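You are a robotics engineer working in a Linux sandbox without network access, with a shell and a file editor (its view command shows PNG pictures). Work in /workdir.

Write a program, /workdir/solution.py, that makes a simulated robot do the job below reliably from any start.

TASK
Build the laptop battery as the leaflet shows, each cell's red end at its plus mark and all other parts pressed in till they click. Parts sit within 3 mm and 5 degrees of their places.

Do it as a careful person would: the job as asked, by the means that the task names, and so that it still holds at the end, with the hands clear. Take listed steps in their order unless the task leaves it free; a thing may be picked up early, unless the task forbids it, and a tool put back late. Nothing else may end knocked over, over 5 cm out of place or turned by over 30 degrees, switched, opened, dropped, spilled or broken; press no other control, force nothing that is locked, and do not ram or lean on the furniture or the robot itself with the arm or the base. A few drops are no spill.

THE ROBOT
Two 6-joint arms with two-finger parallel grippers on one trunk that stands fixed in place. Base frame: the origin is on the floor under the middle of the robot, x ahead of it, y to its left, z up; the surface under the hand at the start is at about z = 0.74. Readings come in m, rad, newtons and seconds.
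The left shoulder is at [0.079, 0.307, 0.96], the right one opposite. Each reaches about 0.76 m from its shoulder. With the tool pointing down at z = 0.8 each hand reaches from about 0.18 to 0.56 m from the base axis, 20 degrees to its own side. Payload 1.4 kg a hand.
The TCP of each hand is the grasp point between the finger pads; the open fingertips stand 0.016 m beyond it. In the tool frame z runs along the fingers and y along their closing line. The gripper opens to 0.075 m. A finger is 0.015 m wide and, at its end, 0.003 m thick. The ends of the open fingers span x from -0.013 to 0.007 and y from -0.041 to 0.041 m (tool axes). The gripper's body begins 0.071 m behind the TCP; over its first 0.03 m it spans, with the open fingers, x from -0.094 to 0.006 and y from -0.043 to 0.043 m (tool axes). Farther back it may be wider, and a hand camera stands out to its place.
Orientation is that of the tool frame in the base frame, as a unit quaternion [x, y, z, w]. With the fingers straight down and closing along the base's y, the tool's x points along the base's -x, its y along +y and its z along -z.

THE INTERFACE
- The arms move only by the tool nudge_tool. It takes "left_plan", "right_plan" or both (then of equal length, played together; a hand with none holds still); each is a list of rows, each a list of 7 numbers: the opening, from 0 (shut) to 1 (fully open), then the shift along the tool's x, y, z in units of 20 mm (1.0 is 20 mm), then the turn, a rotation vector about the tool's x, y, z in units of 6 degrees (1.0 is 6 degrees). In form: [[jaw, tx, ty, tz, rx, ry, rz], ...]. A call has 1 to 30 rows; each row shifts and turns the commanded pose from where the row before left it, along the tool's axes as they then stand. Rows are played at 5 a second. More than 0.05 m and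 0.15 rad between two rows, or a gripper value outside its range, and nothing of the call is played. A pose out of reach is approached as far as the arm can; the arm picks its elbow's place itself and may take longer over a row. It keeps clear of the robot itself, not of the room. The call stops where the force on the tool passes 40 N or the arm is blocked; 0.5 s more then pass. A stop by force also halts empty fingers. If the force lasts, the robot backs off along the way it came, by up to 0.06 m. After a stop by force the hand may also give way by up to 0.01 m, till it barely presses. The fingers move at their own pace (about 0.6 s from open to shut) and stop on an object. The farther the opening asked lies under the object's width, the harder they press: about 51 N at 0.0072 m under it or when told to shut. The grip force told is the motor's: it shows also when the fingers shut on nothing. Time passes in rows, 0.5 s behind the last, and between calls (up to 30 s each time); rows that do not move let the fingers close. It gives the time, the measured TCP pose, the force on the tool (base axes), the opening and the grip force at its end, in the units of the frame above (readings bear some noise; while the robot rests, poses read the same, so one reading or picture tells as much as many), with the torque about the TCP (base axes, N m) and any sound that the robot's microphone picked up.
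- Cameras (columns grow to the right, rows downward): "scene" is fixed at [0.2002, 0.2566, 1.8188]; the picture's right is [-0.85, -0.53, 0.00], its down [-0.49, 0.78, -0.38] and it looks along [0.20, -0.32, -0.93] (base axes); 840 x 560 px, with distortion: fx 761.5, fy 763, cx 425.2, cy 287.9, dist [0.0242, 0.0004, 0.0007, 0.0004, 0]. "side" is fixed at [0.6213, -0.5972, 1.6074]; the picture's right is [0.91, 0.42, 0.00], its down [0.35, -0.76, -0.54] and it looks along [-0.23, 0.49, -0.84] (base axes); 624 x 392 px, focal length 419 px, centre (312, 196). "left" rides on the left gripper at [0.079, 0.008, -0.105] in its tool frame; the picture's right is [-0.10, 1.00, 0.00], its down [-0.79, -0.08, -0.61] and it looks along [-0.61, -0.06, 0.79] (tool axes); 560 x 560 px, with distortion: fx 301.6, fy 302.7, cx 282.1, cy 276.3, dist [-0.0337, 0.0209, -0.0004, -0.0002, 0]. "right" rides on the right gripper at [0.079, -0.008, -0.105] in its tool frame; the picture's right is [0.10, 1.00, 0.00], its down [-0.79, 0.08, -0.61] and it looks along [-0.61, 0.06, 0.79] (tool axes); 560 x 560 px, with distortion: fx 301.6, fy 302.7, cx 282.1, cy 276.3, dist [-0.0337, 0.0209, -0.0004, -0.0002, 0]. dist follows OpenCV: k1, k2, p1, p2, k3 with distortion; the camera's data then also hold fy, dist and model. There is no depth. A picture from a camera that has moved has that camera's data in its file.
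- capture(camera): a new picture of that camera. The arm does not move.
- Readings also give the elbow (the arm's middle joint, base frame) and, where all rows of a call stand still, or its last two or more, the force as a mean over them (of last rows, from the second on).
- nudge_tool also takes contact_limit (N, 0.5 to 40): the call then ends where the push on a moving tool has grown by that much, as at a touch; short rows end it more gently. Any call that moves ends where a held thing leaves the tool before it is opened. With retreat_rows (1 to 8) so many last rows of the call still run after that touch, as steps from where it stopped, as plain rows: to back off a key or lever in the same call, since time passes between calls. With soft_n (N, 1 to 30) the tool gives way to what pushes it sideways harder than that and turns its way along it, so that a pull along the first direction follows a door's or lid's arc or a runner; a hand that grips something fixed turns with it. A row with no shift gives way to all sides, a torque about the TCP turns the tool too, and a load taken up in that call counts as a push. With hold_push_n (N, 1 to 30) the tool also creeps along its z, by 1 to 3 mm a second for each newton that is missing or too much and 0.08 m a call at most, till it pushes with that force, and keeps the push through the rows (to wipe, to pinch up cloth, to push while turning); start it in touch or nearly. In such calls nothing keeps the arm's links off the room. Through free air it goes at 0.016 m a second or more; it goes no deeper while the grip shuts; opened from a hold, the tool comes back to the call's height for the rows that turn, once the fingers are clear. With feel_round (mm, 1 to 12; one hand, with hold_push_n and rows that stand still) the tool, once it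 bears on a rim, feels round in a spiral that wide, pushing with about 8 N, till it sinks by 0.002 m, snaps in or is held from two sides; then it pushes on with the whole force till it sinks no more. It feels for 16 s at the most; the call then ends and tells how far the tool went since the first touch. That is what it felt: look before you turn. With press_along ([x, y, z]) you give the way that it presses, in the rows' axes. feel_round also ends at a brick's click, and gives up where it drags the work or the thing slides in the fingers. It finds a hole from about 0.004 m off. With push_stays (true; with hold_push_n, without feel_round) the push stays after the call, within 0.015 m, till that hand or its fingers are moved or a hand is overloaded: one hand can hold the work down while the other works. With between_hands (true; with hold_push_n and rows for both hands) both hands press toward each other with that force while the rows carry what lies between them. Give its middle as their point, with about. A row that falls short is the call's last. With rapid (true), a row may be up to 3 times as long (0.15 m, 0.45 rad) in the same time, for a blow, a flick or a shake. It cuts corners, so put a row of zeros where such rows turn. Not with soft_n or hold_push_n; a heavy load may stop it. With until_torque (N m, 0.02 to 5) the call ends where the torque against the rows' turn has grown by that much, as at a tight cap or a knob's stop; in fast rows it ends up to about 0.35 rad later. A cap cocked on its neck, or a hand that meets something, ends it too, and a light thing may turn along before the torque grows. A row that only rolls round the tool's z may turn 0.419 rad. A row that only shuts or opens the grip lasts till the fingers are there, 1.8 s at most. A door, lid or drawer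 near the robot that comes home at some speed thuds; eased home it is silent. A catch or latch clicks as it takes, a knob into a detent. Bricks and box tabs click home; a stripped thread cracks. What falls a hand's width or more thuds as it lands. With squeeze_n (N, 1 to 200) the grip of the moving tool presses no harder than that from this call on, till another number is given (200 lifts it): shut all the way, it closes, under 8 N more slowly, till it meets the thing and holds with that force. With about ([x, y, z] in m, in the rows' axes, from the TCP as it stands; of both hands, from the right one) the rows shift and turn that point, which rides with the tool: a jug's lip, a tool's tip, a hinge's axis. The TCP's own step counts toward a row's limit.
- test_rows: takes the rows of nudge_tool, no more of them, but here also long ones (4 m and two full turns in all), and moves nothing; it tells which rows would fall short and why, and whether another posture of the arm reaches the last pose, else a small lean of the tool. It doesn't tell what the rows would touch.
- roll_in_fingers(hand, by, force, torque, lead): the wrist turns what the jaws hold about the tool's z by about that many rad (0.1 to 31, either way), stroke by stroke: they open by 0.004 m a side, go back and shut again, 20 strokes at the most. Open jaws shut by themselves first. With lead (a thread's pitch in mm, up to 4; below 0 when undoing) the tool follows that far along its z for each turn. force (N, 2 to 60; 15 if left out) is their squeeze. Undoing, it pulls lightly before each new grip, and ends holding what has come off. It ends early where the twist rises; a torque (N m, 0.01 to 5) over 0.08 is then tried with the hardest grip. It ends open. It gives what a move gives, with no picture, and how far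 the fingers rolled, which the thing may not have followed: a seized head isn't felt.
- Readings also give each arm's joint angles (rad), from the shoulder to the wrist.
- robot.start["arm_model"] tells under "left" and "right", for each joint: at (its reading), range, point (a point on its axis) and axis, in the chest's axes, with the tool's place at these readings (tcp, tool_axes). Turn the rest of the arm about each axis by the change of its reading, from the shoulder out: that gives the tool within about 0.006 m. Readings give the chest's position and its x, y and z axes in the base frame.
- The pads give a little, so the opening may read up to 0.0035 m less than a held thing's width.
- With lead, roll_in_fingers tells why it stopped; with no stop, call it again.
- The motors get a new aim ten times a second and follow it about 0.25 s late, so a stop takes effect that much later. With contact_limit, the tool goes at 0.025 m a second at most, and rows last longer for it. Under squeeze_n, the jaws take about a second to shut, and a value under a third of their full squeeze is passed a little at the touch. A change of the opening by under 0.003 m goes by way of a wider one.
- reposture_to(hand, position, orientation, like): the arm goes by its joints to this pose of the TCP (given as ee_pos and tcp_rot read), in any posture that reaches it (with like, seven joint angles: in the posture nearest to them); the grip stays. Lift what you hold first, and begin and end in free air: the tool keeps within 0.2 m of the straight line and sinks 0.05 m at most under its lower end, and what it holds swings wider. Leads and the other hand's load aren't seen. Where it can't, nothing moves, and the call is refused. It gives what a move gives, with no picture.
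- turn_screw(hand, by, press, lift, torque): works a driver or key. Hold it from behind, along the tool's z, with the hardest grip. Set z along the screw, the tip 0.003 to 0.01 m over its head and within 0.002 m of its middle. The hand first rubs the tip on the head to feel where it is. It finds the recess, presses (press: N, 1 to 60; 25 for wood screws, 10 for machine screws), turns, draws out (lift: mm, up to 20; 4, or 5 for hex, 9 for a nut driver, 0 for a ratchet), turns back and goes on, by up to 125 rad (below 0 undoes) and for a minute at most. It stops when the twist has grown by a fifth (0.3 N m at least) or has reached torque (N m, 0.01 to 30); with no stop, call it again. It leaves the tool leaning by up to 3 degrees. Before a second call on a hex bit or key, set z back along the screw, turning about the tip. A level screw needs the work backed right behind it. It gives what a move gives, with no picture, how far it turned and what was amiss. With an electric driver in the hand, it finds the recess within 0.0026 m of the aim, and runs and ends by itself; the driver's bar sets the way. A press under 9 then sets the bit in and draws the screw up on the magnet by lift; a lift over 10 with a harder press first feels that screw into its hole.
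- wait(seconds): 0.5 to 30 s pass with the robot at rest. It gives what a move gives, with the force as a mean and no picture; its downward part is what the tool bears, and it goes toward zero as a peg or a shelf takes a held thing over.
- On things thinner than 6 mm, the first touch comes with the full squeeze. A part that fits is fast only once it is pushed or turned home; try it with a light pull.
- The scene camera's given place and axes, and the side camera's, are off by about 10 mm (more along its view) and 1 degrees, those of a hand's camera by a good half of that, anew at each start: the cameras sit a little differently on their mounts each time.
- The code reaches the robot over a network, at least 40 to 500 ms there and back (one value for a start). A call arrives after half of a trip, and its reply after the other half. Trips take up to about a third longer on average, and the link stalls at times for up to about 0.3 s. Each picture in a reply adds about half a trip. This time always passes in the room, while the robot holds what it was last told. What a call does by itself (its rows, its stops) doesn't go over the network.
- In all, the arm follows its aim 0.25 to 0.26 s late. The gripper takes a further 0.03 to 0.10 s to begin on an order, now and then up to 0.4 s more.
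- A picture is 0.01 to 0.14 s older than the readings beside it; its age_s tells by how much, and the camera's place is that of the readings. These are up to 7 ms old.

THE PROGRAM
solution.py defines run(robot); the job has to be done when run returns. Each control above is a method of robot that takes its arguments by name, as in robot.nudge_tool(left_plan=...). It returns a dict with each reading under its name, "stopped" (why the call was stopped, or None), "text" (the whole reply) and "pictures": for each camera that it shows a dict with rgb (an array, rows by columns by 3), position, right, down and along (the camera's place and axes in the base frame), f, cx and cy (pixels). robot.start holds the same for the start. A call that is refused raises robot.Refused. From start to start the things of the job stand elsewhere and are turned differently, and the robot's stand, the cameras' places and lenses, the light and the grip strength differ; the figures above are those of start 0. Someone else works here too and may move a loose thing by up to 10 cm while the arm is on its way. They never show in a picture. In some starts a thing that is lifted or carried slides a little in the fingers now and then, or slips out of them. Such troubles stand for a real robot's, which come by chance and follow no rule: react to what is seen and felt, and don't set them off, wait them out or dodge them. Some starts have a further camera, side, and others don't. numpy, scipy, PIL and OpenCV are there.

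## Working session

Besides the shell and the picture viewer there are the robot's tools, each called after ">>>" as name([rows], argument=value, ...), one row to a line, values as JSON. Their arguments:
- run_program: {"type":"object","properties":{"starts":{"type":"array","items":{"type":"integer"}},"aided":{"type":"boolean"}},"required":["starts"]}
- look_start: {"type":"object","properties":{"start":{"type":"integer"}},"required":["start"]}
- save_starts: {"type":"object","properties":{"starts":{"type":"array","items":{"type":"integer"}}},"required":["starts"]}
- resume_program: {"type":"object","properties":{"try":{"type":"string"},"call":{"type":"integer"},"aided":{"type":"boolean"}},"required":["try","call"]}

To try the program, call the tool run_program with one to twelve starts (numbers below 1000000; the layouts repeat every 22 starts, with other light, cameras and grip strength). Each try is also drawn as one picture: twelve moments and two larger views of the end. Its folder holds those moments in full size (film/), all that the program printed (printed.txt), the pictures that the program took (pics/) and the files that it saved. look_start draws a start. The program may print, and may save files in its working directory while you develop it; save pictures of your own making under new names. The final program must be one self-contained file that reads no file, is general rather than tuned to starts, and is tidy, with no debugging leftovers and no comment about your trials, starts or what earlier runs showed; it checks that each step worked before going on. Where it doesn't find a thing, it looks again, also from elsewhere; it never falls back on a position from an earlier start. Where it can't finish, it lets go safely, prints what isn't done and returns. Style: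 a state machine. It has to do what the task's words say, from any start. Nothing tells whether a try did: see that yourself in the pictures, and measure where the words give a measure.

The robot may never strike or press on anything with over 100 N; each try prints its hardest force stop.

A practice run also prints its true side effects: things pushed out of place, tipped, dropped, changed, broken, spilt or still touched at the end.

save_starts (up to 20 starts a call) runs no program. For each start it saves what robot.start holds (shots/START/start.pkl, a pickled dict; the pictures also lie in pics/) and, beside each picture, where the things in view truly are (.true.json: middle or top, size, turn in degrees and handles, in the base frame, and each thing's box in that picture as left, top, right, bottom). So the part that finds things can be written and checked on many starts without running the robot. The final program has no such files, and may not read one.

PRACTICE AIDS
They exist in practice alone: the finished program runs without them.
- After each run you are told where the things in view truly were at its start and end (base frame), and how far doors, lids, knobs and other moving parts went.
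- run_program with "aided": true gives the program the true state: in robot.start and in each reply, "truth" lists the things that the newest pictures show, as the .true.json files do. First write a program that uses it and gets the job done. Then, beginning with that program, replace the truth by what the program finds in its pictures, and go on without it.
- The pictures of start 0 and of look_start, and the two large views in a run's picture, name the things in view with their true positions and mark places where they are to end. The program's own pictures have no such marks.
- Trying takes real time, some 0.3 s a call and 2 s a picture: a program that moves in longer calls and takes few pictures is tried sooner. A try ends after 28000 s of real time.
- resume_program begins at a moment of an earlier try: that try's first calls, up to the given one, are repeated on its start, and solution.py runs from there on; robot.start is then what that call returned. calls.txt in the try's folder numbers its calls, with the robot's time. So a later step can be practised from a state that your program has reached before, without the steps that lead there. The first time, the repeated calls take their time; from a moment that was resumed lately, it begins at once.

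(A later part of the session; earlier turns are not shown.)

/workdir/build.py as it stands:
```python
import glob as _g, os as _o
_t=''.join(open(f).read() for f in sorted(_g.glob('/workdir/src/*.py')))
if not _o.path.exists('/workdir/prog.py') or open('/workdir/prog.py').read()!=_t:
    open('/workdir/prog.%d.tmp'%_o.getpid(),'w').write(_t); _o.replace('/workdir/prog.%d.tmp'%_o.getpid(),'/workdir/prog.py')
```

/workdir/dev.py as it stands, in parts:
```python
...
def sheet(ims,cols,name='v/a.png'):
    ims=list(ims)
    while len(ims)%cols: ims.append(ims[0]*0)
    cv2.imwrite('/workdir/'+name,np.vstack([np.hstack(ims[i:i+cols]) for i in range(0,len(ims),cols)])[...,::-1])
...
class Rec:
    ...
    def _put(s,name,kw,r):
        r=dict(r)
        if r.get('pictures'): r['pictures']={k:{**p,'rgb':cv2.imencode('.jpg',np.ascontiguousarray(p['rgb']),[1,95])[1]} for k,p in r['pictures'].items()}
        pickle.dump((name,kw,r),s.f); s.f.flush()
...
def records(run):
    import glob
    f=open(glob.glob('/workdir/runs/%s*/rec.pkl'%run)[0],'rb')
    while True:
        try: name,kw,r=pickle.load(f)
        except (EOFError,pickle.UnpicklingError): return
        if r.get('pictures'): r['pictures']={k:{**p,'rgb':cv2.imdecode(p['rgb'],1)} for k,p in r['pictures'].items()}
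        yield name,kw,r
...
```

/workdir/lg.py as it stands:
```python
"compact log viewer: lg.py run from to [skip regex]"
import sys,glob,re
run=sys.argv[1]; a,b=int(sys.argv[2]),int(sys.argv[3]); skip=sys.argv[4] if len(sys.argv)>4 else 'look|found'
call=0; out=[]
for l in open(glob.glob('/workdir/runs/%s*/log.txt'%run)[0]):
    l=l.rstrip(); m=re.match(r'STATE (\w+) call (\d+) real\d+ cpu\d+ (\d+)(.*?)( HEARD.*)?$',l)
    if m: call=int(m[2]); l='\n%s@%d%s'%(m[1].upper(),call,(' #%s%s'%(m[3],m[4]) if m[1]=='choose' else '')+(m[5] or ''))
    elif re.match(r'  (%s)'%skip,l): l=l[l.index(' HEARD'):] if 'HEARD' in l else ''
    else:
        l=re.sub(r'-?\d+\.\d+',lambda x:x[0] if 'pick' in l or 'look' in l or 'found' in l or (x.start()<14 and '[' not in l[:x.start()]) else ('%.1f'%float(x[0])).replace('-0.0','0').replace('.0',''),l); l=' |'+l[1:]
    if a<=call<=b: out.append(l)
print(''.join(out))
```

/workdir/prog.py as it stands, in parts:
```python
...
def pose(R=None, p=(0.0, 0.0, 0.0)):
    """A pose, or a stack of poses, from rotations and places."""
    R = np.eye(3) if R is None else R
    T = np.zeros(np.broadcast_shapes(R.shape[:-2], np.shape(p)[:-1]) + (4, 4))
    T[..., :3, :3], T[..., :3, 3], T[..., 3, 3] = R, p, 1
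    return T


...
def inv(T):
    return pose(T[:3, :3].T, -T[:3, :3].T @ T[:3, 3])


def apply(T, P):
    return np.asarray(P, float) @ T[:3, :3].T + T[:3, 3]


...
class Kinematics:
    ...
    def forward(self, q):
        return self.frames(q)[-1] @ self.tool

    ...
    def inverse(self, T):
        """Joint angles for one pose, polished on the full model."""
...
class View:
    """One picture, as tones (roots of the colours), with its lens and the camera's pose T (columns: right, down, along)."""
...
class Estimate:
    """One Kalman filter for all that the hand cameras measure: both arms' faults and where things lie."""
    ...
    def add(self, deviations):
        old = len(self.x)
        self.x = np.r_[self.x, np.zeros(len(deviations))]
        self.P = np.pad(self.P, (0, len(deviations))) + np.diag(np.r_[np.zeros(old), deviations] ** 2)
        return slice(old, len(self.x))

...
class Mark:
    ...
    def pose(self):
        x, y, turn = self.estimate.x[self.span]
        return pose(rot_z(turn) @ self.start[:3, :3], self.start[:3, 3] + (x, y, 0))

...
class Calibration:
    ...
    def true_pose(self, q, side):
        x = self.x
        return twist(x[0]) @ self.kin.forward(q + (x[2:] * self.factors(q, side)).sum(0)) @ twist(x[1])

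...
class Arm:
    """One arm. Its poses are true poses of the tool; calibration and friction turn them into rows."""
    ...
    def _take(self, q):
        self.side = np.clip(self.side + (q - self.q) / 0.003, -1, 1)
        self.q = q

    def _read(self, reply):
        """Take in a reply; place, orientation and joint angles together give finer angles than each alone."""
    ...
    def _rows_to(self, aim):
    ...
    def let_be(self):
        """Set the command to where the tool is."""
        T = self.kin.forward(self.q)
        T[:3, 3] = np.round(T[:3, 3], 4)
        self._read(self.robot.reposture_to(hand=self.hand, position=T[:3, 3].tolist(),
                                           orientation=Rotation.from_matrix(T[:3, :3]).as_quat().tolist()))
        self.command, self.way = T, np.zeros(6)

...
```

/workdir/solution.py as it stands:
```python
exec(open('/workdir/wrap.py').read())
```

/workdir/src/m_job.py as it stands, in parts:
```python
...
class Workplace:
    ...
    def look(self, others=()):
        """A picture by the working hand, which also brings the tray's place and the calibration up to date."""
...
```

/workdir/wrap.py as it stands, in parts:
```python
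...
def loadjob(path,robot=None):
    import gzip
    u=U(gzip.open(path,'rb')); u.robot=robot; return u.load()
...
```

```bash
cd /workdir; python lg.py 024_start6 70 300
```

```text
CHOOSE@88 #0 contact plate | pick right 0 direct [0.317 -0.206 0.749] yaw 16 tilt 0 toolyaw 16 open 17.0 w 5.0 along -0
APPROACH@88 | locate 0.921 [0.4 -0.1 0.2 0.7 -0.5 0.4]
GRIP@91 | locate 0.728 [0.4 0.5 -0.8 0.3 0.1 -0.2] | gripped 0.0033 [1.3 -0.6 0.5 0 0.1 0.1] | hold 0.987 [0.1 0 0 0 0 0.2] [43, 42]
CARRY@99 | hold 1 [-0.4 -0.1 0 0 0 0.1] [42, 42]
INSERT@103 | hold 0.988 [0 0 0 0 0 0.1] [42, 42] | settled [0.3 0.2 10.2 -0.3 0.2 0] F [-0.1 1.5 -0.2] | lowered [-0.3 -0.5 2.9 0 0.2 -0.1] F [0.4 0 0.9] | lowered [-0.4 -0.5 0.8 0.1 -0.1 -0.1] F [0.2 0.5 0.2]
RELEASE@111 | opened
CHECK@113 | inspect 0.606 [-0.5 -0.3 1.2 1 -0.3 -0.7]
PRESS@114 | tap 6 [-0.4 -0.5 -0.6] HEARD snap | tapped
TICK_OFF@121
CHOOSE@121 #1 contact plate | pick right 0.941 direct [0.268 -0.238 0.749] yaw 82 tilt 0 toolyaw 82 open 17.0 w 5.0 along 0
APPROACH@121 | locate 0.906 [1.1 -0.6 0 1 0 0.6]
GRIP@124 | locate 0.658 [0.6 -0.4 -0.6 0.4 -0.2 -0.1] | gripped 0.0033 [0.4 0.5 1.1 -0.2 0.1 -0.2] | hold 0.89 [-0.2 0.1 0 0 0 0.2] [41, 41]
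CARRY@132 | hold 0.95 [-0.3 -0.1 0 0 0 0.1] [42, 42]
INSERT@136 | hold 0.976 [-0.1 0 0 0 0 0] [43, 43] | settled [-2.4 -1 8.8 -0.1 0.5 0] F [-0.1 -0.1 -0.7] | lowered [-0.9 -0.4 7.6 0 0.1 0] F [-1.4 -0.9 2.9] | rub [0 0.7 0] [-1.8 -0.1 7.5 0 0.2 0] F [-3.5 -2.4 2.6] | rub [0 1.1 0] [-1.8 0.7 7.4 0 0.3 0.1] F [-1.9 -2.5 3.2] | rub [0 1.5 0] [-1.9 1.1 7.5 0.1 0.3 -0.1] F [-1.5 -1.9 3.2] | rub [0 1.9 0] [-1.8 4 7.7 0.4 0.2 0.1] F [-0.5 -1.2 2.7] | rub [1.5 0 0] [1.4 1 4.8 0.2 -0.9 0.1] F [-1.2 0.9 1.3] | lowered [0.3 0.8 3.3 0.2 -0.1 0.1] F [1.4 0.9 0.1] | lowered [-1.1 -1 0.1 -0.1 0 -0.1] F [1.1 1.5 1.9]
RELEASE@150 | opened
CHECK@152 | inspect 0.589 [-0.6 -0.4 1.7 0.5 -0.3 1.2]
PRESS@153 | tap 6 [-0.1 -0.2 -1] HEARD snap | tapped
TICK_OFF@160
CHOOSE@160 #2 contact plate | pick right 15.6 direct [0.444 -0.268 0.749] yaw 154 tilt 19 toolyaw -27 open 17.0 w 5.0 along 0
APPROACH@160 | locate 0.859 [-0.3 1.6 -0.5 1.1 0.5 -0.1]
GRIP@163 | locate 0.761 [-1.5 -0.4 -1.4 0.7 1 0.1] | gripped 0.0033 [-1 -0.1 0.5 -0.1 -0.1 0.1] | hold 0.963 [0.8 0.1 0 0.1 0 0.4] [23, 23]
CARRY@169 | hold 0.98 [-0.6 -0.2 0 0 0 0] [15, 22]
INSERT@173 | hold 0.972 [-0.3 0.1 0 0 0 0.1] [22, 22] | settled [-0.8 -2 12.8 -0.1 0 0.1] F [-2.5 -1.7 0.4] | lowered [-0.8 -1.5 8.6 -0.5 0.4 -0.1] F [0 1.7 3.8] | rub [0 -0.7 0] [-1.2 -2.1 8.6 -0.3 0.3 0] F [-0.4 -0.2 2] | rub [0 -1.1 0] [-1 -1.8 8.4 -0.3 0.3 0] F [1.1 0.5 3.5] | rub [0 -1.5 0] [-1.1 -1.6 8.3 -0.2 0.3 0] F [1.1 2.2 4.6] | rub [0 -1.9 0] [-1.6 -1.1 8.2 -0.2 0.5 0] F [0.6 1.2 5.2] | rub [0 -2.3 0] [-1.8 -0.6 8 -0.1 0.5 0] F [1 2.1 4.3] | rub [-1.9 0 0] [-0.5 -1.1 8.5 -0.2 0.2 -0.1] F [1 0.7 3.2] | rub [-2.3 0 0] [0.4 -0.8 8.3 -0.4 0.3 0.1] F [2.4 1.5 5.7] | rub [-2.7 0.1 0] [5.5 -0.7 7.1 0.3 -0.2 0.2] F [1.6 -2 0.1]
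INSERT@188 | hold 0.982 [-0.1 0 0 0 0 0.1] [22, 21] | settled [-0.2 0.1 10.4 -0.2 0.1 0.1] F [-2.3 -2.4 -0.8] | lowered [-1.1 -1.1 8.6 -0.3 0.2 -0.1] F [-0.8 -0.7 0.9] | rub [0 -0.7 0] [-1 -0.3 8.7 -0.1 0.2 -0.1] F [-0.5 -0.5 2.2] | rub [0 -1.1 0] [-1.2 0.2 8.7 -0.2 0.5 0.1] F [-1.7 -1.2 2.9] | rub [0 -1.5 0] [-1.1 0.7 8.5 -0.1 0.5 0.1] F [-0.4 0.6 3] | rub [0 -1.9 0] [-1.2 2.4 8.3 0.1 0.1 -0.1] F [-1.5 -0.3 2.3] | rub [-1.5 0 0] [0.2 1.4 8.6 -0.1 -0.1 -0.2] F [-0.8 -1.7 2.9] | rub [-1.9 0 0] [3.3 0.2 4.8 0.3 -0.1 0.2] F [1.7 -1.2 0.8] | lowered [0.3 -0.8 1.2 -0.1 0.2 0] F [-0.2 0.7 1.2] | lowered [0.4 -0.7 1.7 -0.1 0.2 0.1] F [0.5 -0.3 0.8]
RELEASE@203 | opened
CHECK@205 | inspect 0.625 [-1.8 0.4 2.2 0.9 0.1 -0.2]
PRESS@206 | tap 6 [-0.8 -0.6 -0.9] HEARD snap | tapped
TICK_OFF@213
CHOOSE@213 #3 contact plate | pick right 37.8 direct [0.605 -0.189 0.749] yaw 60 tilt 30 toolyaw 53 open 19.2 w 5.0 along -4
APPROACH@213 | locate 0.512 [1.5 -0.4 -1.8 -1.4 0 0.1]
GRIP@215 | locate 0.484 [3.9 -1.4 -2.2 -1.6 -0.1 -0.2] | gripped 0.0033 [-2.3 -2.1 -0.9 0.2 -0.6 -0.2] | hold 0.79 [2.9 -0.2 0 0 0 0.6] [1, 8]
SET_DOWN@224 | JOLT stopped in row 16 (right hand): the arm was blocked; the commanded pose is now the measured one
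RECOVER@227
SET_DOWN@228 | hold 0.896 [0.1 0.1 0 0 0 0.2] [9, 9] | lowered [0.1 0.8 1.4 0.2 -0.1 0] F [-0.8 -1.2 5.9] | opened
CHOOSE@234 #3 contact plate | pick left 0 direct [0.250 0.022 0.749] yaw 119 tilt 0 toolyaw -61 open 17.0 w 5.0 along -0
APPROACH@234 | locate 0.907 [-0.6 0.8 0.5 0.8 0.6 -0.7]
GRIP@237 | locate 0.661 [-0.2 0.1 0.6 1 0.8 0.2] | gripped 0.0037 [-0.8 0.9 0 -0.1 -0.1 0] | hold 1 [0.6 -0.1 0 -0.1 0 -0.4] [48, 48]
CARRY@243 | hold 0.953 [-0.1 0.2 0 0 0 0] [46, 46]
INSERT@245 | hold 1 [0 0 0 0 0 0] [47, 47] | settled [0.4 -0.2 10.9 -0.1 -0.1 0] F [-1.2 0.9 -0.1] | lowered [-0.9 -0.1 4.6 0.1 0.2 0.1] F [-0.9 0.8 0.8] | lowered [-1.5 0.6 1.6 0 0.2 0] F [-1.7 1 0.8]
RELEASE@252 | opened
CHECK@254 | inspect 0.613 [-0.1 -0.1 2 0.1 -1.4 -0.1]
PRESS@255 | tap 6 [2.3 -0.3 0.8] HEARD snap | tapped
TICK_OFF@262
CHOOSE@262 #4 protection board | pick left 2.56e-07 direct [0.299 -0.029 0.748] yaw 90 tilt 0 toolyaw -90 open 19.0 w 7.0 along -0
APPROACH@262 | locate 0.4 [-1.6 17.9 -3.7 4.5 2.6 10.1]
CHOOSE@264 #4 protection board | pick left 2.56e-07 direct [0.281 -0.027 0.748] yaw 100 tilt 0 toolyaw -80 open 19.0 w 7.0 along -0
APPROACH@264 | locate 0.354 [-0.5 0.7 -2.3 2.2 -0.9 -0.4]
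GRIP@266 | locate 0.376 [-2.4 0.4 -2.7 3.5 -0.4 0] | gripped 0 [0.5 0.4 0.5 -0.1 0.2 0.1]
CHOOSE@273 #4 protection board | pick left 15 direct [0.281 -0.027 0.748] yaw 100 tilt 0 toolyaw -80 open 19.0 w 7.0 along -0
APPROACH@273 | locate 0.16 [-0.4 10 -0.6 0.1 -1.6 8.7]
SEARCH@275
CHOOSE@279 #4 protection board | pick left 2.56e-07 direct [0.276 -0.031 0.748] yaw 100 tilt 0 toolyaw -80 open 19.0 w 7.0 along -0
APPROACH@279 | locate 0.386 [-1 0.6 -2.9 3.1 2.9 0.2]
GRIP@281 | locate 0.198 [0.4 0 -2.3 2.3 -1.9 -0.1] | gripped 0 [-0.4 0.7 -0.8 -0.1 -0.2 0]
CHOOSE@288 #4 protection board | pick left 15 direct [0.275 -0.029 0.748] yaw 100 tilt 0 toolyaw -80 open 19.0 w 7.0 along -0
APPROACH@288 | locate 0.254 [-2.6 1.7 -3 2.9 2.7 -0.1]
GRIP@290 | locate 0.189 [-2 0 -2.5 2.5 -2.1 -0.2] | gripped 0 [-0.6 0.2 -1 0 -0.1 0]
CHOOSE@298 #4 protection board | pick right 16.5 direct [0.274 -0.027 0.748] yaw 100 tilt 30 toolyaw -260 open 19.0 w 7.0 along -0
APPROACH@298 | locate 0.143 [-8.9 1.8 -2.7 2.7 0.6 -0.4]
```

```bash
cd /workdir; export OMP_NUM_THREADS=1; cat > pics.py <<'EOF'
"pics.py run from to [scale]: contact sheet of captured pictures"
exec(open('dev.py').read())
ims=[]; sc=float(sys.argv[4]) if len(sys.argv)>4 else 0.59
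for i,(n,kw,r) in enumerate(records(sys.argv[1])):
    if i>int(sys.argv[3]): break
    if n=='capture' and int(sys.argv[2])<=i:
        im=cv2.resize(r['pictures'][kw['camera']]['rgb'][:430],None,fx=sc,fy=sc,interpolation=cv2.INTER_AREA); cv2.putText(im,'%d %s'%(i,kw['camera']),(5,15),0,0.5,(255,255,0),2); ims.append(im)
print(len(ims)); sheet(ims[:16],1330//ims[0].shape[1])
EOF
python pics.py 024_start6 203 266; cat > tr.py <<'EOF'
"tr.py run name [from to]: truth changes of things"
exec(open('dev.py').read())
seen=set(); a,b=(int(x) for x in sys.argv[3:5]) if len(sys.argv)>3 else (0,1e9)
for i,(n,kw,r) in enumerate(records(sys.argv[1])):
    new=[]
    for t in r.get('truth',[]):
        key=(t['name'],tuple(t['centre']),t['yaw'],t['tilt'])
        if sys.argv[2] in t['name'] and key not in seen: seen.add(key); new.append(key[1:])
    if new and a<=i<=b: print(i,*new)
EOF
python tr.py 024_start6 board;  python tr.py 024_start6 plate 200 400
```

```text
13
0 ((0.313, -0.002, 0.748), -89.0, 0)
226 ((0.29, -0.003, 0.743), -79.0, 90)
272 ((0.285, -0.005, 0.743), -79.0, 90)
286 ((0.285, -0.004, 0.743), -79.0, 90)
287 ((0.283, -0.005, 0.743), -79.0, 90)
295 ((0.283, -0.005, 0.744), -79.0, 90)
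297 ((0.282, -0.004, 0.743), -79.0, 90)
316 ((0.288, -0.003, 0.743), -80.0, 90)
317 ((0.284, -0.003, 0.743), -80.0, 90)
326 ((0.291, -0.001, 0.743), -80.0, 90)
351 ((0.293, -0.001, 0.743), -80.0, 90)
361 ((0.293, 0.0, 0.743), -80.0, 90)
362 ((0.295, 0.0, 0.743), -81.0, 90)
200 ((0.406, 0.084, 0.767), -91.0, 0)
201 ((0.404, 0.014, 0.759), 91.0, 1) ((0.404, -0.058, 0.759), -90.0, 1) ((0.403, 0.085, 0.763), -90.0, 0)
202 ((0.404, 0.014, 0.758), 91.0, 0) ((0.404, 0.085, 0.759), -90.0, 0)
203 ((0.404, 0.086, 0.76), -90.0, 0)
204 ((0.404, 0.086, 0.759), -90.0, 0)
210 ((0.404, 0.085, 0.758), -90.0, 0)
222 ((0.628, -0.156, 0.749), 144.0, 8)
223 ((0.627, -0.157, 0.778), 144.0, 7)
225 ((0.636, -0.155, 0.806), 144.0, 8)
226 ((0.411, 0.021, 0.76), 92.0, 3) ((0.412, -0.051, 0.76), -90.0, 3) ((0.227, 0.003, 0.769), -151.0, 7) ((0.41, 0.092, 0.761), -90.0, 3)
227 ((0.238, 0.017, 0.778), -151.0, 4)
228 ((0.238, 0.017, 0.808), -151.0, 5)
229 ((0.263, 0.05, 0.779), -151.0, 1)
231 ((0.264, 0.051, 0.756), -151.0, 1)
232 ((0.263, 0.051, 0.749), -151.0, 1)
233 ((0.264, 0.051, 0.749), -151.0, 0)
241 ((0.264, 0.051, 0.749), -151.0, 1)
242 ((0.265, 0.05, 0.78), -151.0, 1)
244 ((0.411, 0.16, 0.789), -90.0, 1)
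246 ((0.409, 0.162, 0.776), -89.0, 1)
248 ((0.41, 0.162, 0.775), -89.0, 1)
249 ((0.407, 0.163, 0.77), -89.0, 1)
250 ((0.408, 0.163, 0.773), -89.0, 1)
251 ((0.411, 0.02, 0.76), 92.0, 3) ((0.411, -0.051, 0.76), -90.0, 3) ((0.409, 0.163, 0.766), -89.0, 1)
252 ((0.411, -0.052, 0.76), -90.0, 3) ((0.41, 0.163, 0.763), -89.0, 1) ((0.41, 0.091, 0.761), -90.0, 3)
253 ((0.411, 0.019, 0.761), 92.0, 3) ((0.411, -0.053, 0.76), -90.0, 3) ((0.409, 0.162, 0.763), -90.0, 3) ((0.41, 0.09, 0.761), -90.0, 3)
254 ((0.411, 0.019, 0.76), 92.0, 3)
259 ((0.411, 0.019, 0.761), 92.0, 1) ((0.412, -0.053, 0.761), -90.0, 1) ((0.409, 0.162, 0.763), -90.0, 2) ((0.41, 0.09, 0.761), -90.0, 1)
260 ((0.41, 0.162, 0.762), -90.0, 1)
261 ((0.411, 0.019, 0.761), 92.0, 2) ((0.412, -0.053, 0.761), -90.0, 2) ((0.41, 0.162, 0.762), -90.0, 2) ((0.41, 0.09, 0.761), -90.0, 2)
262 ((0.409, 0.162, 0.762), -90.0, 3)
```

View /workdir/v/a.png

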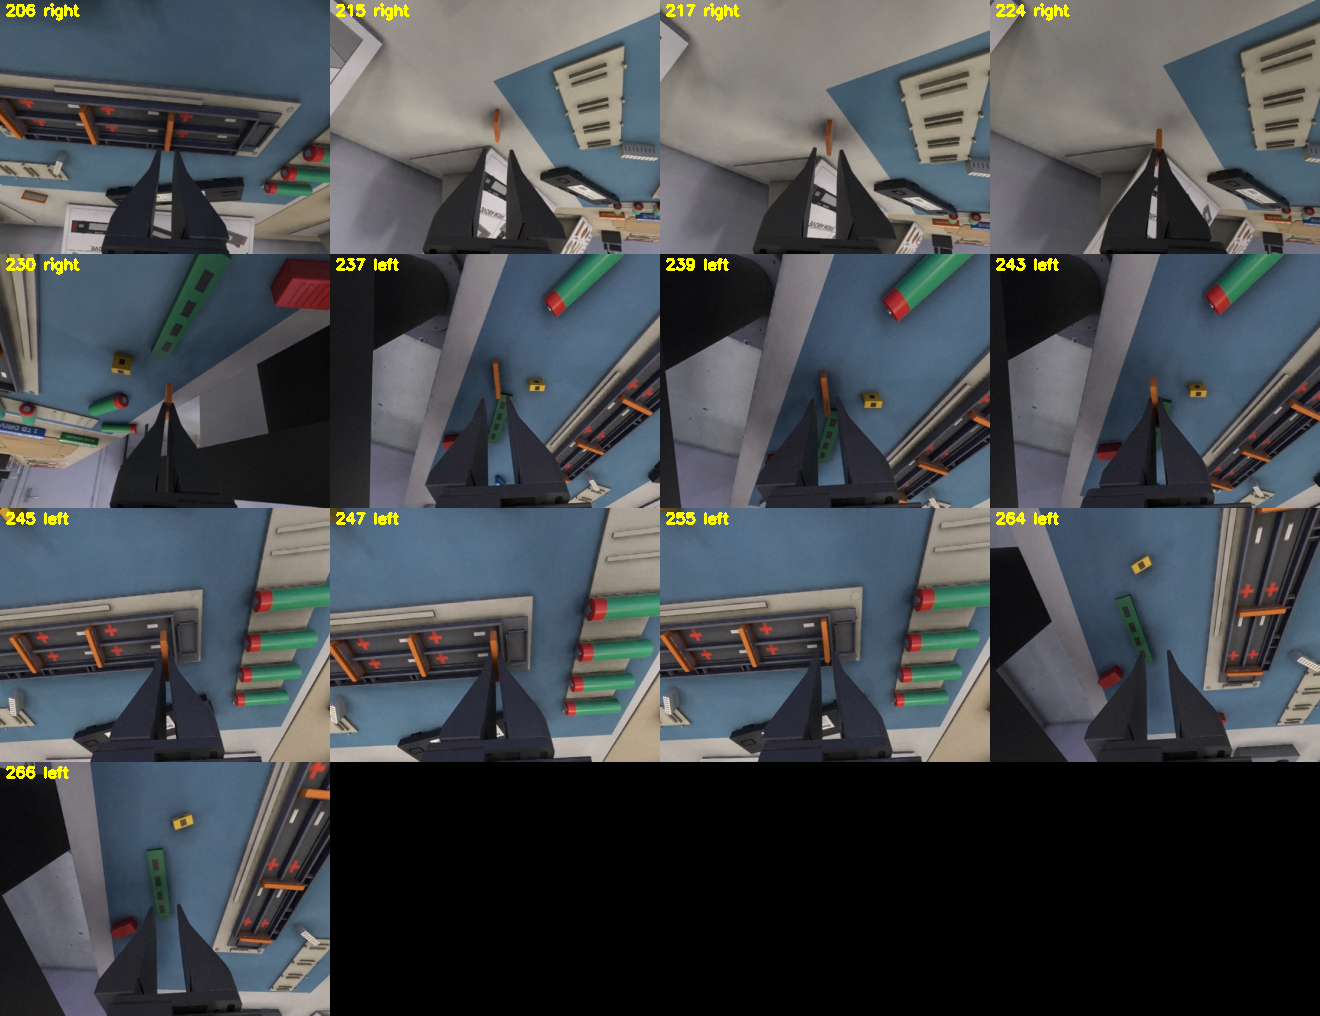

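```bash
cd /workdir; export OMP_NUM_THREADS=1; cat > t14.py <<'EOF'
exec(open('wrap.py').read())
job=loadjob(glob.glob('runs/024_start6/j/0224*')[0]); A=job.arm
R=list(records('024_start6'))
for i in (225,226,227): n,kw,r=R[i]; print(i,n,len(kw.get('right_plan',[])),r['stopped'],r['right_ee_pos'],r['right_joint angles'],r['right_force'],r['clock']);
print(R[226][2]['text'][:600])
T=A.command.copy(); print(A.kin.low,A.kin.high)
for i in (225,226):
    for row in R[i][1]['right_plan']:
        T=T@pose(None,np.array(row[1:4])*0.02)@pose(rot(np.array(row[4:])*6*DEGREE)); q=A.kin.inverse(T); tp=A.calibration.true_pose(q,0*q)
        print(i,T[:3,3],q.round(2),'tip %.3f bulk %.3f'%(apply(tp,[0,0,TIP])[2],apply(tp,BULK)[:,2].min()),T[:3,2].round(2))
EOF
python t14.py
```

```text
225 nudge_tool 4 None [0.6185, -0.1699, 0.7965] [0.187, 1.332, 0.0, 0.426, 1.059, 1.26, -0.686] [4.7, 1.1, -0.8] 347.1
226 nudge_tool 16 stopped in row 16 (right hand): the arm was blocked; the commanded pose is now the measured one [0.2585, 0.0054, 0.8087] [0.867, 0.543, 0.0, 1.847, 0.702, 1.063, -1.145] [-0.9, -0.7, -1.6] 351.4
227 reposture_to 0 None [0.2506, -0.0057, 0.8013] [0.866, 0.543, 0.0, 1.883, 0.698, 1.063, -1.147] [-1.3, -0.9, -0.7] 352.1
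clock: 351.4
left_ee_pos: [0.2444, 0.4536, 0.9731]
left_tcp_rot: [-0.292, 0.956, -0.005, -0.029]
left_force: [0.5, 0.0, 0.2]
left_mean force: [-0.14, 0.07, 0.15]
left_moment: [0.02, 0.0, 0.0]
left_opening: 0.0751
left_gripper_force: 0.1
left_joint angles: [-0.672, 0.096, 0.0, 1.765, 1.339, 1.581, -0.08]
left_elbow: [0.095, 0.3281, 1.2229]
right_ee_pos: [0.2585, 0.0054, 0.8087]
right_tcp_rot: [0.821, -0.512, -0.246, -0.059]
right_force: [-0.9, -0.7, -1.6]
right_mean force: [0.39, 0.25, -0.87]
right_moment: [-0.02, -0.02, 0.02]
right_opening: 0.0033
right_gripper_force: 54.9
right_joint angles: 
[-2.5831 -1.5359  0.3599 -1.5359  0.0349 -2.0595] [3.0194 2.0595 3.0543 1.5359 3.1067 2.0595]
225 [ 0.6305 -0.1675  0.8192] [ 0.19  1.25  0.51  0.98  1.26 -0.68] tip 0.813 bulk 0.854 [ 0.31  0.37 -0.88]
225 [ 0.6255 -0.1687  0.8104] [ 0.19  1.29  0.46  1.02  1.26 -0.68] tip 0.804 bulk 0.848 [ 0.28  0.36 -0.89]
225 [ 0.6258 -0.1703  0.8144] [ 0.18  1.3   0.44  1.04  1.26 -0.68] tip 0.808 bulk 0.852 [ 0.28  0.36 -0.89]
225 [ 0.6258 -0.1703  0.8144] [ 0.18  1.3   0.44  1.04  1.26 -0.68] tip 0.808 bulk 0.852 [ 0.28  0.36 -0.89]
226 [ 0.6132 -0.1512  0.8094] [ 0.22  1.28  0.48  1.04  1.25 -0.71] tip 0.802 bulk 0.849 [ 0.23  0.38 -0.9 ]
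226 [ 0.596  -0.1218  0.8129] [ 0.27  1.22  0.59  1.01  1.23 -0.75] tip 0.805 bulk 0.853 [ 0.19  0.4  -0.9 ]
226 [ 0.5757 -0.0941  0.8164] [ 0.33  1.15  0.7   0.98  1.21 -0.78] tip 0.808 bulk 0.856 [ 0.15  0.42 -0.9 ]
226 [ 0.5527 -0.0685  0.8196] [ 0.38  1.09  0.81  0.96  1.2  -0.82] tip 0.810 bulk 0.859 [ 0.1   0.44 -0.89]
226 [ 0.5271 -0.0454  0.8224] [ 0.44  1.03  0.92  0.93  1.18 -0.86] tip 0.813 bulk 0.862 [ 0.06  0.45 -0.89]
226 [ 0.4992 -0.025   0.8249] [ 0.49  0.96  1.03  0.9   1.16 -0.9 ] tip 0.815 bulk 0.864 [ 0.01  0.45 -0.89]
226 [ 0.4694 -0.0075  0.8268] [ 0.55  0.9   1.14  0.87  1.15 -0.93] tip 0.816 bulk 0.865 [-0.04  0.46 -0.89]
226 [0.4379 0.0068 0.8283] [ 0.61  0.84  1.25  0.84  1.13 -0.97] tip 0.817 bulk 0.866 [-0.08  0.46 -0.88]
226 [0.4051 0.0178 0.8293] [ 0.66  0.77  1.36  0.81  1.12 -1.01] tip 0.818 bulk 0.866 [-0.13  0.46 -0.88]
226 [0.3714 0.0254 0.8298] [ 0.72  0.71  1.47  0.78  1.1  -1.05] tip 0.818 bulk 0.866 [-0.18  0.45 -0.88]
226 [0.337  0.0295 0.8297] [ 0.77  0.65  1.58  0.75  1.08 -1.08] tip 0.818 bulk 0.865 [-0.22  0.44 -0.87]
226 [0.3024 0.03   0.829 ] [ 0.83  0.58  1.69  0.73  1.07 -1.12] tip 0.817 bulk 0.863 [-0.27  0.42 -0.87]
226 [0.2794 0.0285 0.8283] [ 0.86  0.54  1.76  0.71  1.06 -1.14] tip 0.816 bulk 0.862 [-0.3   0.41 -0.86]
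226 [0.2737 0.0278 0.8281] [ 0.87  0.53  1.78  0.7   1.05 -1.15] tip 0.816 bulk 0.861 [-0.31  0.4  -0.86]
226 [0.2737 0.0278 0.8281] [ 0.87  0.53  1.78  0.7   1.05 -1.15] tip 0.816 bulk 0.861 [-0.31  0.4  -0.86]
226 [0.2737 0.0278 0.8281] [ 0.87  0.53  1.78  0.7   1.05 -1.15] tip 0.816 bulk 0.861 [-0.31  0.4  -0.86]
```

```bash
cd /workdir; cat > x1.py <<'EOF'
exec(open('/workdir/dev.py').read())
def run(robot):
    R=list(records('024_start6'))
    r=robot.nudge_tool(**R[226][1]); print(r['stopped'],r['right_joint angles'],r['right_force'],r['clock'])
    for k in range(2):
        r=robot.wait(seconds=0.5); print(r['right_joint angles'],r['right_force'],r['clock'])
EOF
echo "exec(open('/workdir/x1.py').read())" > solution.py; sed -n 222,230p runs/024_start6/calls.txt | cut -c1-150
```

```text
222 343.2 s nudge_tool
223 345.0 s nudge_tool
224 345.1 s capture
225 347.1 s nudge_tool
226 351.4 s nudge_tool
227 352.1 s reposture_to
228 354.0 s nudge_tool
229 356.2 s nudge_tool
230 356.3 s capture
```

>>> resume_program(try="024_start6", call=225, aided=true)

```text
start 6: the program ran to its end; ended at 353 s after 3 calls; force stops 0; side effects: bp shell tipped; bp contact2 is still touched; picture: runs/025_start6/film.png
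truly, at the start (base frame, m): green cell middle [0.241, 0.244, 0.749], turned -143.0 degrees; green cell middle [0.289, 0.158, 0.749], turned -112.0 degrees; green cell middle [0.384, 0.275, 0.753], turned -90.0 degrees; green cell middle [0.426, 0.275, 0.753], turned -90.0 degrees; green cell middle [0.468, 0.275, 0.753], turned -90.0 degrees; green cell middle [0.51, 0.275, 0.753], turned -90.0 degrees; orange contact plate middle [0.287, -0.212, 0.749], turned 173.0 degrees; orange contact plate middle [0.335, -0.179, 0.749], turned -73.0 degrees; orange contact plate middle [0.624, -0.155, 0.749], turned 152.0 degrees; orange contact plate middle [0.464, -0.238, 0.749], turned -114.0 degrees; green protection board middle [0.313, -0.002, 0.748], turned -89.0 degrees; white connector block middle [0.492, -0.054, 0.749], turned -30.0 degrees; blue charge gauge middle [0.349, -0.124, 0.748], turned -35.0 degrees; yellow heat sensor middle [0.305, 0.062, 0.748], turned 23.0 degrees; black battery lid middle [0.568, 0.107, 0.749], turned -71.0 degrees; red locking tab middle [0.394, -0.158, 0.748], turned 75.0 degrees
truly, at the end (base frame, m): green cell middle [0.241, 0.244, 0.749], turned -143.0 degrees; green cell middle [0.223, 0.179, 0.749], turned -108.0 degrees; green cell middle [0.384, 0.275, 0.753], turned -90.0 degrees; green cell middle [0.426, 0.275, 0.753], turned -90.0 degrees; green cell middle [0.468, 0.275, 0.753], turned -90.0 degrees; green cell middle [0.51, 0.275, 0.753], turned -90.0 degrees; orange contact plate middle [0.328, 0.074, 0.752], turned 88.0 degrees; orange contact plate middle [0.328, 0.002, 0.752], turned -90.0 degrees; orange contact plate middle [0.26, 0.044, 0.797], turned -151.0 degrees; orange contact plate middle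 [0.329, 0.145, 0.752], turned -90.0 degrees; green protection board middle [0.29, -0.001, 0.748], turned -100.0 degrees; white connector block middle [0.478, -0.045, 0.749], turned -30.0 degrees; blue charge gauge middle [0.349, -0.124, 0.748], turned -35.0 degrees; yellow heat sensor middle [0.297, 0.063, 0.748], turned 23.0 degrees; black battery lid middle [0.568, 0.107, 0.749], turned -71.0 degrees; red locking tab middle [0.394, -0.158, 0.748], turned 75.0 degrees
None [0.869, 0.545, 0.0, 1.805, 0.698, 1.066, -1.143] [-0.7, -0.9, -0.9] 351.1
[0.869, 0.545, 0.0, 1.806, 0.696, 1.066, -1.143] [-0.9, -1.4, -0.9] 352.2
[0.869, 0.543, 0.0, 1.798, 0.696, 1.066, -1.143] [-0.5, -0.7, -0.7] 353.2
```

View /workdir/runs/025_start6/film.png

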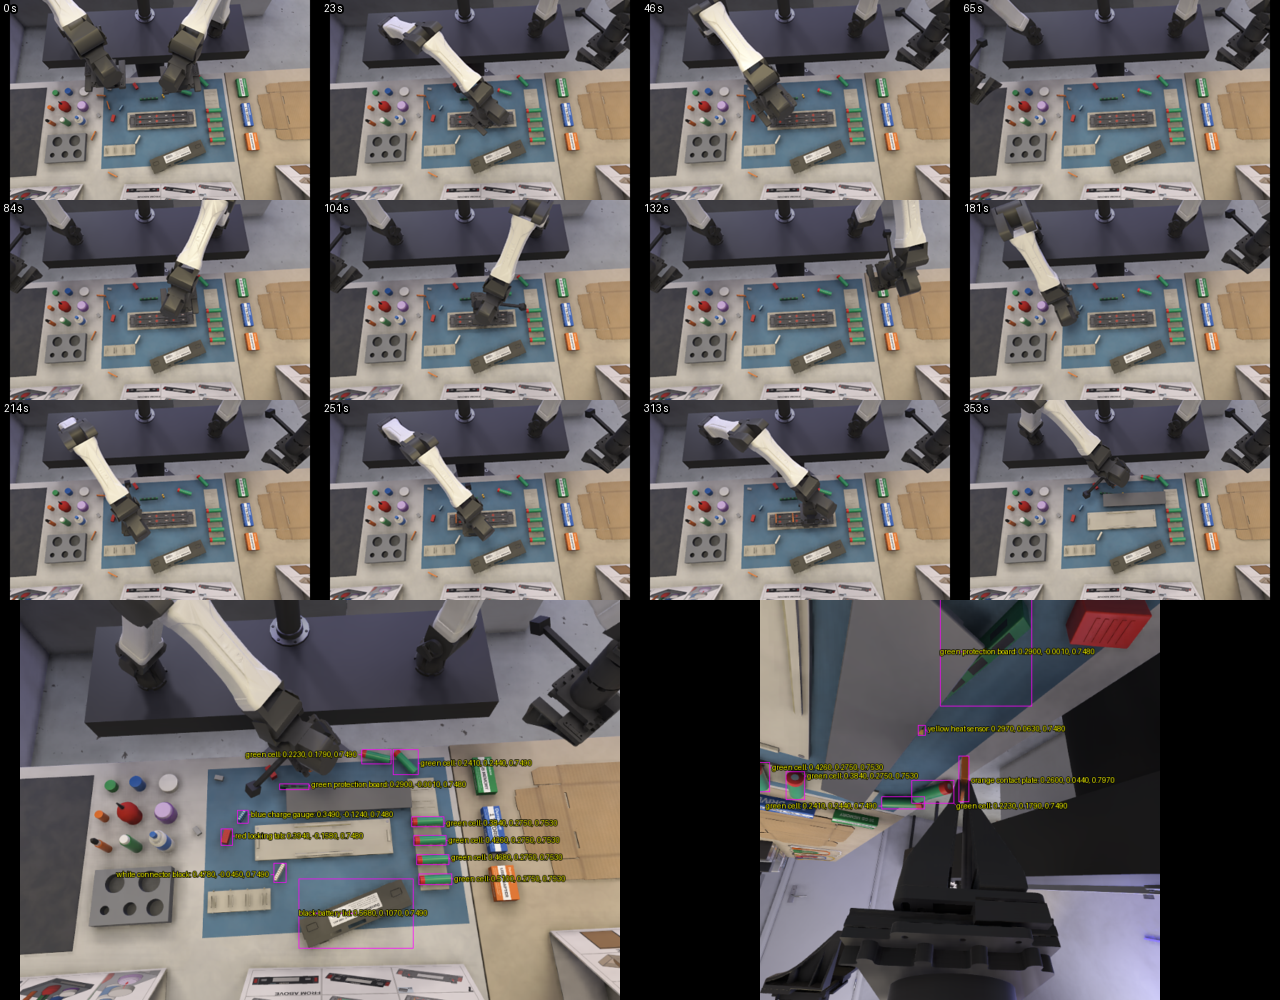

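```bash
cd /workdir; ls runs/025_start6/film runs/025_start6
```

```text
runs/025_start6:
calls.txt
film
film.png
printed.txt
solution.py

runs/025_start6/film:
00_0s.png
01_23s.png
02_46s.png
03_65s.png
04_84s.png
05_104s.png
06_132s.png
07_181s.png
08_214s.png
09_251s.png
10_313s.png
11_353s.png
```

```bash
cd /workdir; cat > x1.py <<'EOF'
exec(open('/workdir/dev.py').read())
def run(robot):
    robot=Rec(robot); A=Arm(robot,'right',Estimate())
    q0=np.array([0.18,1.30-0.3,0.44,1.04,1.26,-0.68]); q1=np.array([0.87,0.53-0.3,1.78,0.7,1.05,-1.15])
    def go(qs):
        rows=[]
        for q in qs: rows+=A._rows_to(q)
        r=None
        for i in range(0,len(rows),30): r=robot.nudge_tool(right_plan=rows[i:i+30]); A._read(r)
        return r
    for k in (2,4,6,9,14):
        s=A.q.copy(); go([s+(q0-s)*t for t in np.linspace(0,1,25)[1:]]+[q0]*3); t0=robot.last['clock']; e0=A.q-q0
        sp=np.minimum(np.minimum(np.arange(1,15)/2,np.arange(14,0,-1)**2/6),1); qs=[q0+(q1-q0)*t for t in np.cumsum(sp)/sp.sum()][:k]
        r=go(qs); a=A.q-qs[-1]; dt=r['clock']-t0; A._read(robot.wait(seconds=0.5)); b=A.q-qs[-1];  A._read(robot.wait(seconds=1.5)); c=A.q-qs[-1]
        print(k,'%.1f'%dt,r['stopped'],*[(x*1e3).round().astype(int) for x in (e0,a,b,c)])
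EOF
python - <<'EOF'
exec(open('dev.py').read())
R=list(records('024_start6'))
for i in range(216,228):
    if R[i][0]!='capture':
        t=R[i][2]['text']; print(i,len(R[i][1].get('right_plan',[])),R[i][2]['clock'],[l for l in t.split('\n') if not l.startswith(('left_','right_','clock','chest'))],R[i][2]['right_force'])
EOF
```

```text
216 6 336.8 ["right joints allow a turn about the tool's z of: [2.793, -1.396]"] [-2.5, -1.3, 0.9]
218 2 338.0 ["right joints allow a turn about the tool's z of: [2.793, -1.222]"] [-1.0, -0.4, -0.3]
219 2 339.0 ["right joints allow a turn about the tool's z of: [2.793, -1.396]"] [1.7, 1.0, -0.5]
220 7 341.0 ["right joints allow a turn about the tool's z of: [0.524, -1.396]"] [-1.7, -0.3, -0.1]
221 2 342.0 ["right joints allow a turn about the tool's z of: [0.524, -1.396]"] [-2.4, -0.3, -0.6]
222 2 343.2 ["right joints allow a turn about the tool's z of: [0.524, -1.396]"] [-0.8, -1.2, 1.2]
223 6 345.0 ["right joints allow a turn about the tool's z of: [0.349, -1.396]"] [2.2, 0.4, -1.4]
225 4 347.1 ["right joints allow a turn about the tool's z of: [0.0, -1.396]"] [4.7, 1.1, -0.8]
226 16 351.4 ["right joints allow a turn about the tool's z of: [3.316, -0.873]", 'stops so far: 1', 'stopped in row 16 (right hand): the arm was blocked; the commanded pose is now the measured one'] [-0.9, -0.7, -1.6]
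227 0 352.1 ['stops so far: 1'] [-1.3, -0.9, -0.7]
```

>>> run_program(starts=[6], aided=true)

```text
start 6: the program ran to its end; ended at 56 s after 20 calls; force stops 0; side effects: none; picture: runs/026_start6/film.png
truly, at the start (base frame, m): green cell middle [0.241, 0.244, 0.749], turned -143.0 degrees; green cell middle [0.289, 0.158, 0.749], turned -112.0 degrees; green cell middle [0.384, 0.275, 0.753], turned -90.0 degrees; green cell middle [0.426, 0.275, 0.753], turned -90.0 degrees; green cell middle [0.468, 0.275, 0.753], turned -90.0 degrees; green cell middle [0.51, 0.275, 0.753], turned -90.0 degrees; orange contact plate middle [0.287, -0.212, 0.749], turned 173.0 degrees; orange contact plate middle [0.335, -0.179, 0.749], turned -73.0 degrees; orange contact plate middle [0.624, -0.155, 0.749], turned 152.0 degrees; orange contact plate middle [0.464, -0.238, 0.749], turned -114.0 degrees; green protection board middle [0.313, -0.002, 0.748], turned -89.0 degrees; white connector block middle [0.492, -0.054, 0.749], turned -30.0 degrees; blue charge gauge middle [0.349, -0.124, 0.748], turned -35.0 degrees; yellow heat sensor middle [0.305, 0.062, 0.748], turned 23.0 degrees; black battery lid middle [0.568, 0.107, 0.749], turned -71.0 degrees; red locking tab middle [0.394, -0.158, 0.748], turned 75.0 degrees
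truly, at the end (base frame, m): green cell middle [0.241, 0.244, 0.749], turned -143.0 degrees; green cell middle [0.289, 0.158, 0.749], turned -112.0 degrees; green cell middle [0.384, 0.275, 0.753], turned -90.0 degrees; green cell middle [0.426, 0.275, 0.753], turned -90.0 degrees; green cell middle [0.468, 0.275, 0.753], turned -90.0 degrees; green cell middle [0.51, 0.275, 0.753], turned -90.0 degrees; orange contact plate middle [0.287, -0.212, 0.749], turned 173.0 degrees; orange contact plate middle [0.335, -0.179, 0.749], turned -73.0 degrees; orange contact plate middle [0.624, -0.155, 0.749], turned 152.0 degrees; orange contact plate middle [0.464, -0.238, 0.749], turned -114.0 degrees; green protection board middle [0.313, -0.002, 0.748], turned -89.0 degrees; white connector block middle [0.492, -0.054, 0.749], turned -30.0 degrees; blue charge gauge middle [0.349, -0.124, 0.748], turned -35.0 degrees; yellow heat sensor middle [0.305, 0.062, 0.748], turned 23.0 degrees; black battery lid middle [0.568, 0.107, 0.749], turned -71.0 degrees; red locking tab middle [0.394, -0.158, 0.748], turned 75.0 degrees
2 1.1 None [  5  12 -26  18   9   6] [  0 -21  24 -20   7   6] [  0 -26  39 -20   6   6] [  0 -26  38 -20   7   5]
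4 1.4 None [  5  -5  14 -10  -3  -7] [ -1   3  -5 -15   9   6] [-1 -4 12 -2  9  5] [ 0 -4  3 -2  9  5]
6 1.8 None [  6  26 -32  26   0  -9] [  2  -8  11 -28  10  10] [  2 -26  35 -15  10   9] [  2 -26  27 -16   9   9]
9 2.9 stopped in row 9 (right hand): the arm was blocked; the commanded pose is now the measured one [  4  23 -33  16  -5  -9] [ -4   5  19 -12   7   7] [-4  4 52 24 29 -8] [-6  4 20  6 22 -8]
14 3.4 None [  0 -28  57 -35   2  -4] [-104   58    7  -82  158  125] [-102   58   29  -56  159  125] [-101   58   28  -54  160  125]
```

```bash
cd /workdir; cat > x1.py <<'EOF'
exec(open('/workdir/dev.py').read())
def run(robot):
    robot=Rec(robot); A=Arm(robot,'right',Estimate())
    q1=np.array([0.87,0.53-0.3,1.78,0.7,1.05,-1.15]); qa=np.array([0.18,1.0,0.44,1.04,1.26,-0.68])
    def go(qs):
        rows=[]
        for q in qs: rows+=A._rows_to(q)
        r=None
        for i in range(0,len(rows),30): r=robot.nudge_tool(right_plan=rows[i:i+30]); A._read(r)
        return r
    for f,k,n in ((0,7,14),(0,8,14),(0,9,14),(0,11,14),(0,14,14),(0.2,7,11),(0,18,28)):
        q0=qa+f*(q1-qa)
        s=A.q.copy(); r=go([s+(q0-s)*t for t in np.linspace(0,1,28)[1:]]+[q0]*3); t0=robot.last['clock']
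        if r['stopped']: print('back',r['stopped'][:40]); A.let_be()
        sp=np.minimum(np.minimum(np.arange(1,n+1)/2,np.arange(n,0,-1)**2/6),1); qs=[q0+(q1-q0)*t for t in np.cumsum(sp)/sp.sum()][:k]
        r=go(qs); out=[]; G=A.kin.forward(qs[-1])[:3,3]
        for j in range(6):
            out.append('%d/%d/%d z%d'%(*((A.q-qs[-1])[1:4]*1e3),(A.kin.forward(A.q)[2,3]-G[2])*1e3)); A.look()
        print(f,k,n,'%.1f'%(r['clock']-t0-0.2*k),(r['stopped'] or '')[:20],'|'.join(out))
        if r['stopped']: A.let_be()
EOF
```

```text
(no output)
```

>>> run_program(starts=[6], aided=true)

```text
start 6: the program ran to its end; ended at 74 s after 59 calls; force stops 0; side effects: none; picture: runs/027_start6/film.png
truly, at the start (base frame, m): green cell middle [0.241, 0.244, 0.749], turned -143.0 degrees; green cell middle [0.289, 0.158, 0.749], turned -112.0 degrees; green cell middle [0.384, 0.275, 0.753], turned -90.0 degrees; green cell middle [0.426, 0.275, 0.753], turned -90.0 degrees; green cell middle [0.468, 0.275, 0.753], turned -90.0 degrees; green cell middle [0.51, 0.275, 0.753], turned -90.0 degrees; orange contact plate middle [0.287, -0.212, 0.749], turned 173.0 degrees; orange contact plate middle [0.335, -0.179, 0.749], turned -73.0 degrees; orange contact plate middle [0.624, -0.155, 0.749], turned 152.0 degrees; orange contact plate middle [0.464, -0.238, 0.749], turned -114.0 degrees; green protection board middle [0.313, -0.002, 0.748], turned -89.0 degrees; white connector block middle [0.492, -0.054, 0.749], turned -30.0 degrees; blue charge gauge middle [0.349, -0.124, 0.748], turned -35.0 degrees; yellow heat sensor middle [0.305, 0.062, 0.748], turned 23.0 degrees; black battery lid middle [0.568, 0.107, 0.749], turned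 -71.0 degrees; red locking tab middle [0.394, -0.158, 0.748], turned 75.0 degrees
truly, at the end (base frame, m): green cell middle [0.241, 0.244, 0.749], turned -143.0 degrees; green cell middle [0.289, 0.158, 0.749], turned -112.0 degrees; green cell middle [0.384, 0.275, 0.753], turned -90.0 degrees; green cell middle [0.426, 0.275, 0.753], turned -90.0 degrees; green cell middle [0.468, 0.275, 0.753], turned -90.0 degrees; green cell middle [0.51, 0.275, 0.753], turned -90.0 degrees; orange contact plate middle [0.287, -0.212, 0.749], turned 173.0 degrees; orange contact plate middle [0.335, -0.179, 0.749], turned -73.0 degrees; orange contact plate middle [0.624, -0.155, 0.749], turned 152.0 degrees; orange contact plate middle [0.464, -0.238, 0.749], turned -114.0 degrees; green protection board middle [0.313, -0.002, 0.748], turned -89.0 degrees; white connector block middle [0.492, -0.054, 0.749], turned -30.0 degrees; blue charge gauge middle [0.349, -0.124, 0.748], turned -35.0 degrees; yellow heat sensor middle [0.305, 0.062, 0.748], turned 23.0 degrees; black battery lid middle [0.568, 0.107, 0.749], turned -71.0 degrees; red locking tab middle [0.394, -0.158, 0.748], turned 75.0 degrees
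0 7 14 0.6  -4/11/-30 z0|0/0/-26 z2|-6/15/-22 z0|-7/22/-14 z-3|-7/21/-12 z-2|-5/16/-10 z-2
0 8 14 1.1 stopped in row 8 (ri -22/32/-37 z2|-7/12/-31 z2|-7/10/-31 z2|-7/10/-31 z2|-6/19/-31 z-1|-5/15/-29 z0
0 9 14 0.7  10/25/-4 z-13|18/18/0 z-15|18/30/0 z-19|18/29/0 z-19|19/34/5 z-21|19/36/11 z-23
0 11 14 0.6  32/-8/-45 z-10|42/-15/-39 z-12|42/-1/-38 z-17|41/10/-33 z-21|41/19/-25 z-25|41/29/-21 z-28
0 14 14 0.5  28/33/36 z-26|37/27/40 z-28|37/37/47 z-32|36/44/59 z-34|36/51/73 z-36|36/55/88 z-38
0.2 7 11 0.6  12/0/7 z-6|22/-14/13 z-7|22/-13/13 z-7|22/-14/13 z-7|22/-14/13 z-7|22/-14/13 z-7
0 18 28 0.6  15/-7/6 z-5|27/-26/13 z-5|27/-26/13 z-5|28/-26/13 z-5|28/-26/13 z-5|28/-26/13 z-5
```

```bash
cd /workdir; cat > x1.py <<'EOF'
exec(open('/workdir/dev.py').read())
def run(robot):
    robot=Rec(robot); A=Arm(robot,'right',Estimate())
    q1=np.array([0.87,0.53-0.3,1.78,0.7,1.05,-1.15]); qa=np.array([0.18,1.0,0.44,1.04,1.26,-0.68])
    def go(qs):
        rows=[]
        for q in qs: rows+=A._rows_to(q)
        r=None
        for i in range(0,len(rows),30): r=robot.nudge_tool(right_plan=rows[i:i+30]); A._read(r)
        return r
    for f,n,m in ((0.3,10,1),(0.15,12,1),(0,28,1),(0,20,1),(0,14,4),(0,14,4)):
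        q0=qa+f*(q1-qa)
        s=A.q.copy(); r=go([s+(q0-s)*t for t in np.linspace(0,1,28)[1:]]+[q0]*3); t0=robot.last['clock']
        if r['stopped']: print('back',r['stopped'][:40]); A.let_be()
        sp=np.minimum(np.minimum(np.arange(1,n+1)/2,np.arange(n,0,-1)**2/6),1); qs=[q0+(q1-q0)*t for t in np.cumsum(sp)/sp.sum()]
        r=go(qs); out=[]; G=A.kin.forward(qs[-1]); t1=r['clock']
        for j in range(4*m):
            v=robot.capture(camera='right'); A._take(A.kin.inverse(View(v['pictures']['right']).told@inv(A.told_mount)))
            out.append('%d/%d/%d/%d z%d'%(*((A.q-qs[-1])[:4]*1e3),(A.kin.forward(A.q)[2,3]-G[2,3])*1e3)); time.sleep(0.15)
        print(f,n,'%.1f'%(r['clock']-t0-0.2*n),(r['stopped'] or '')[:20],'|'.join(out))
        if r['stopped']: A.let_be()
EOF
```

```text
(no output)
```

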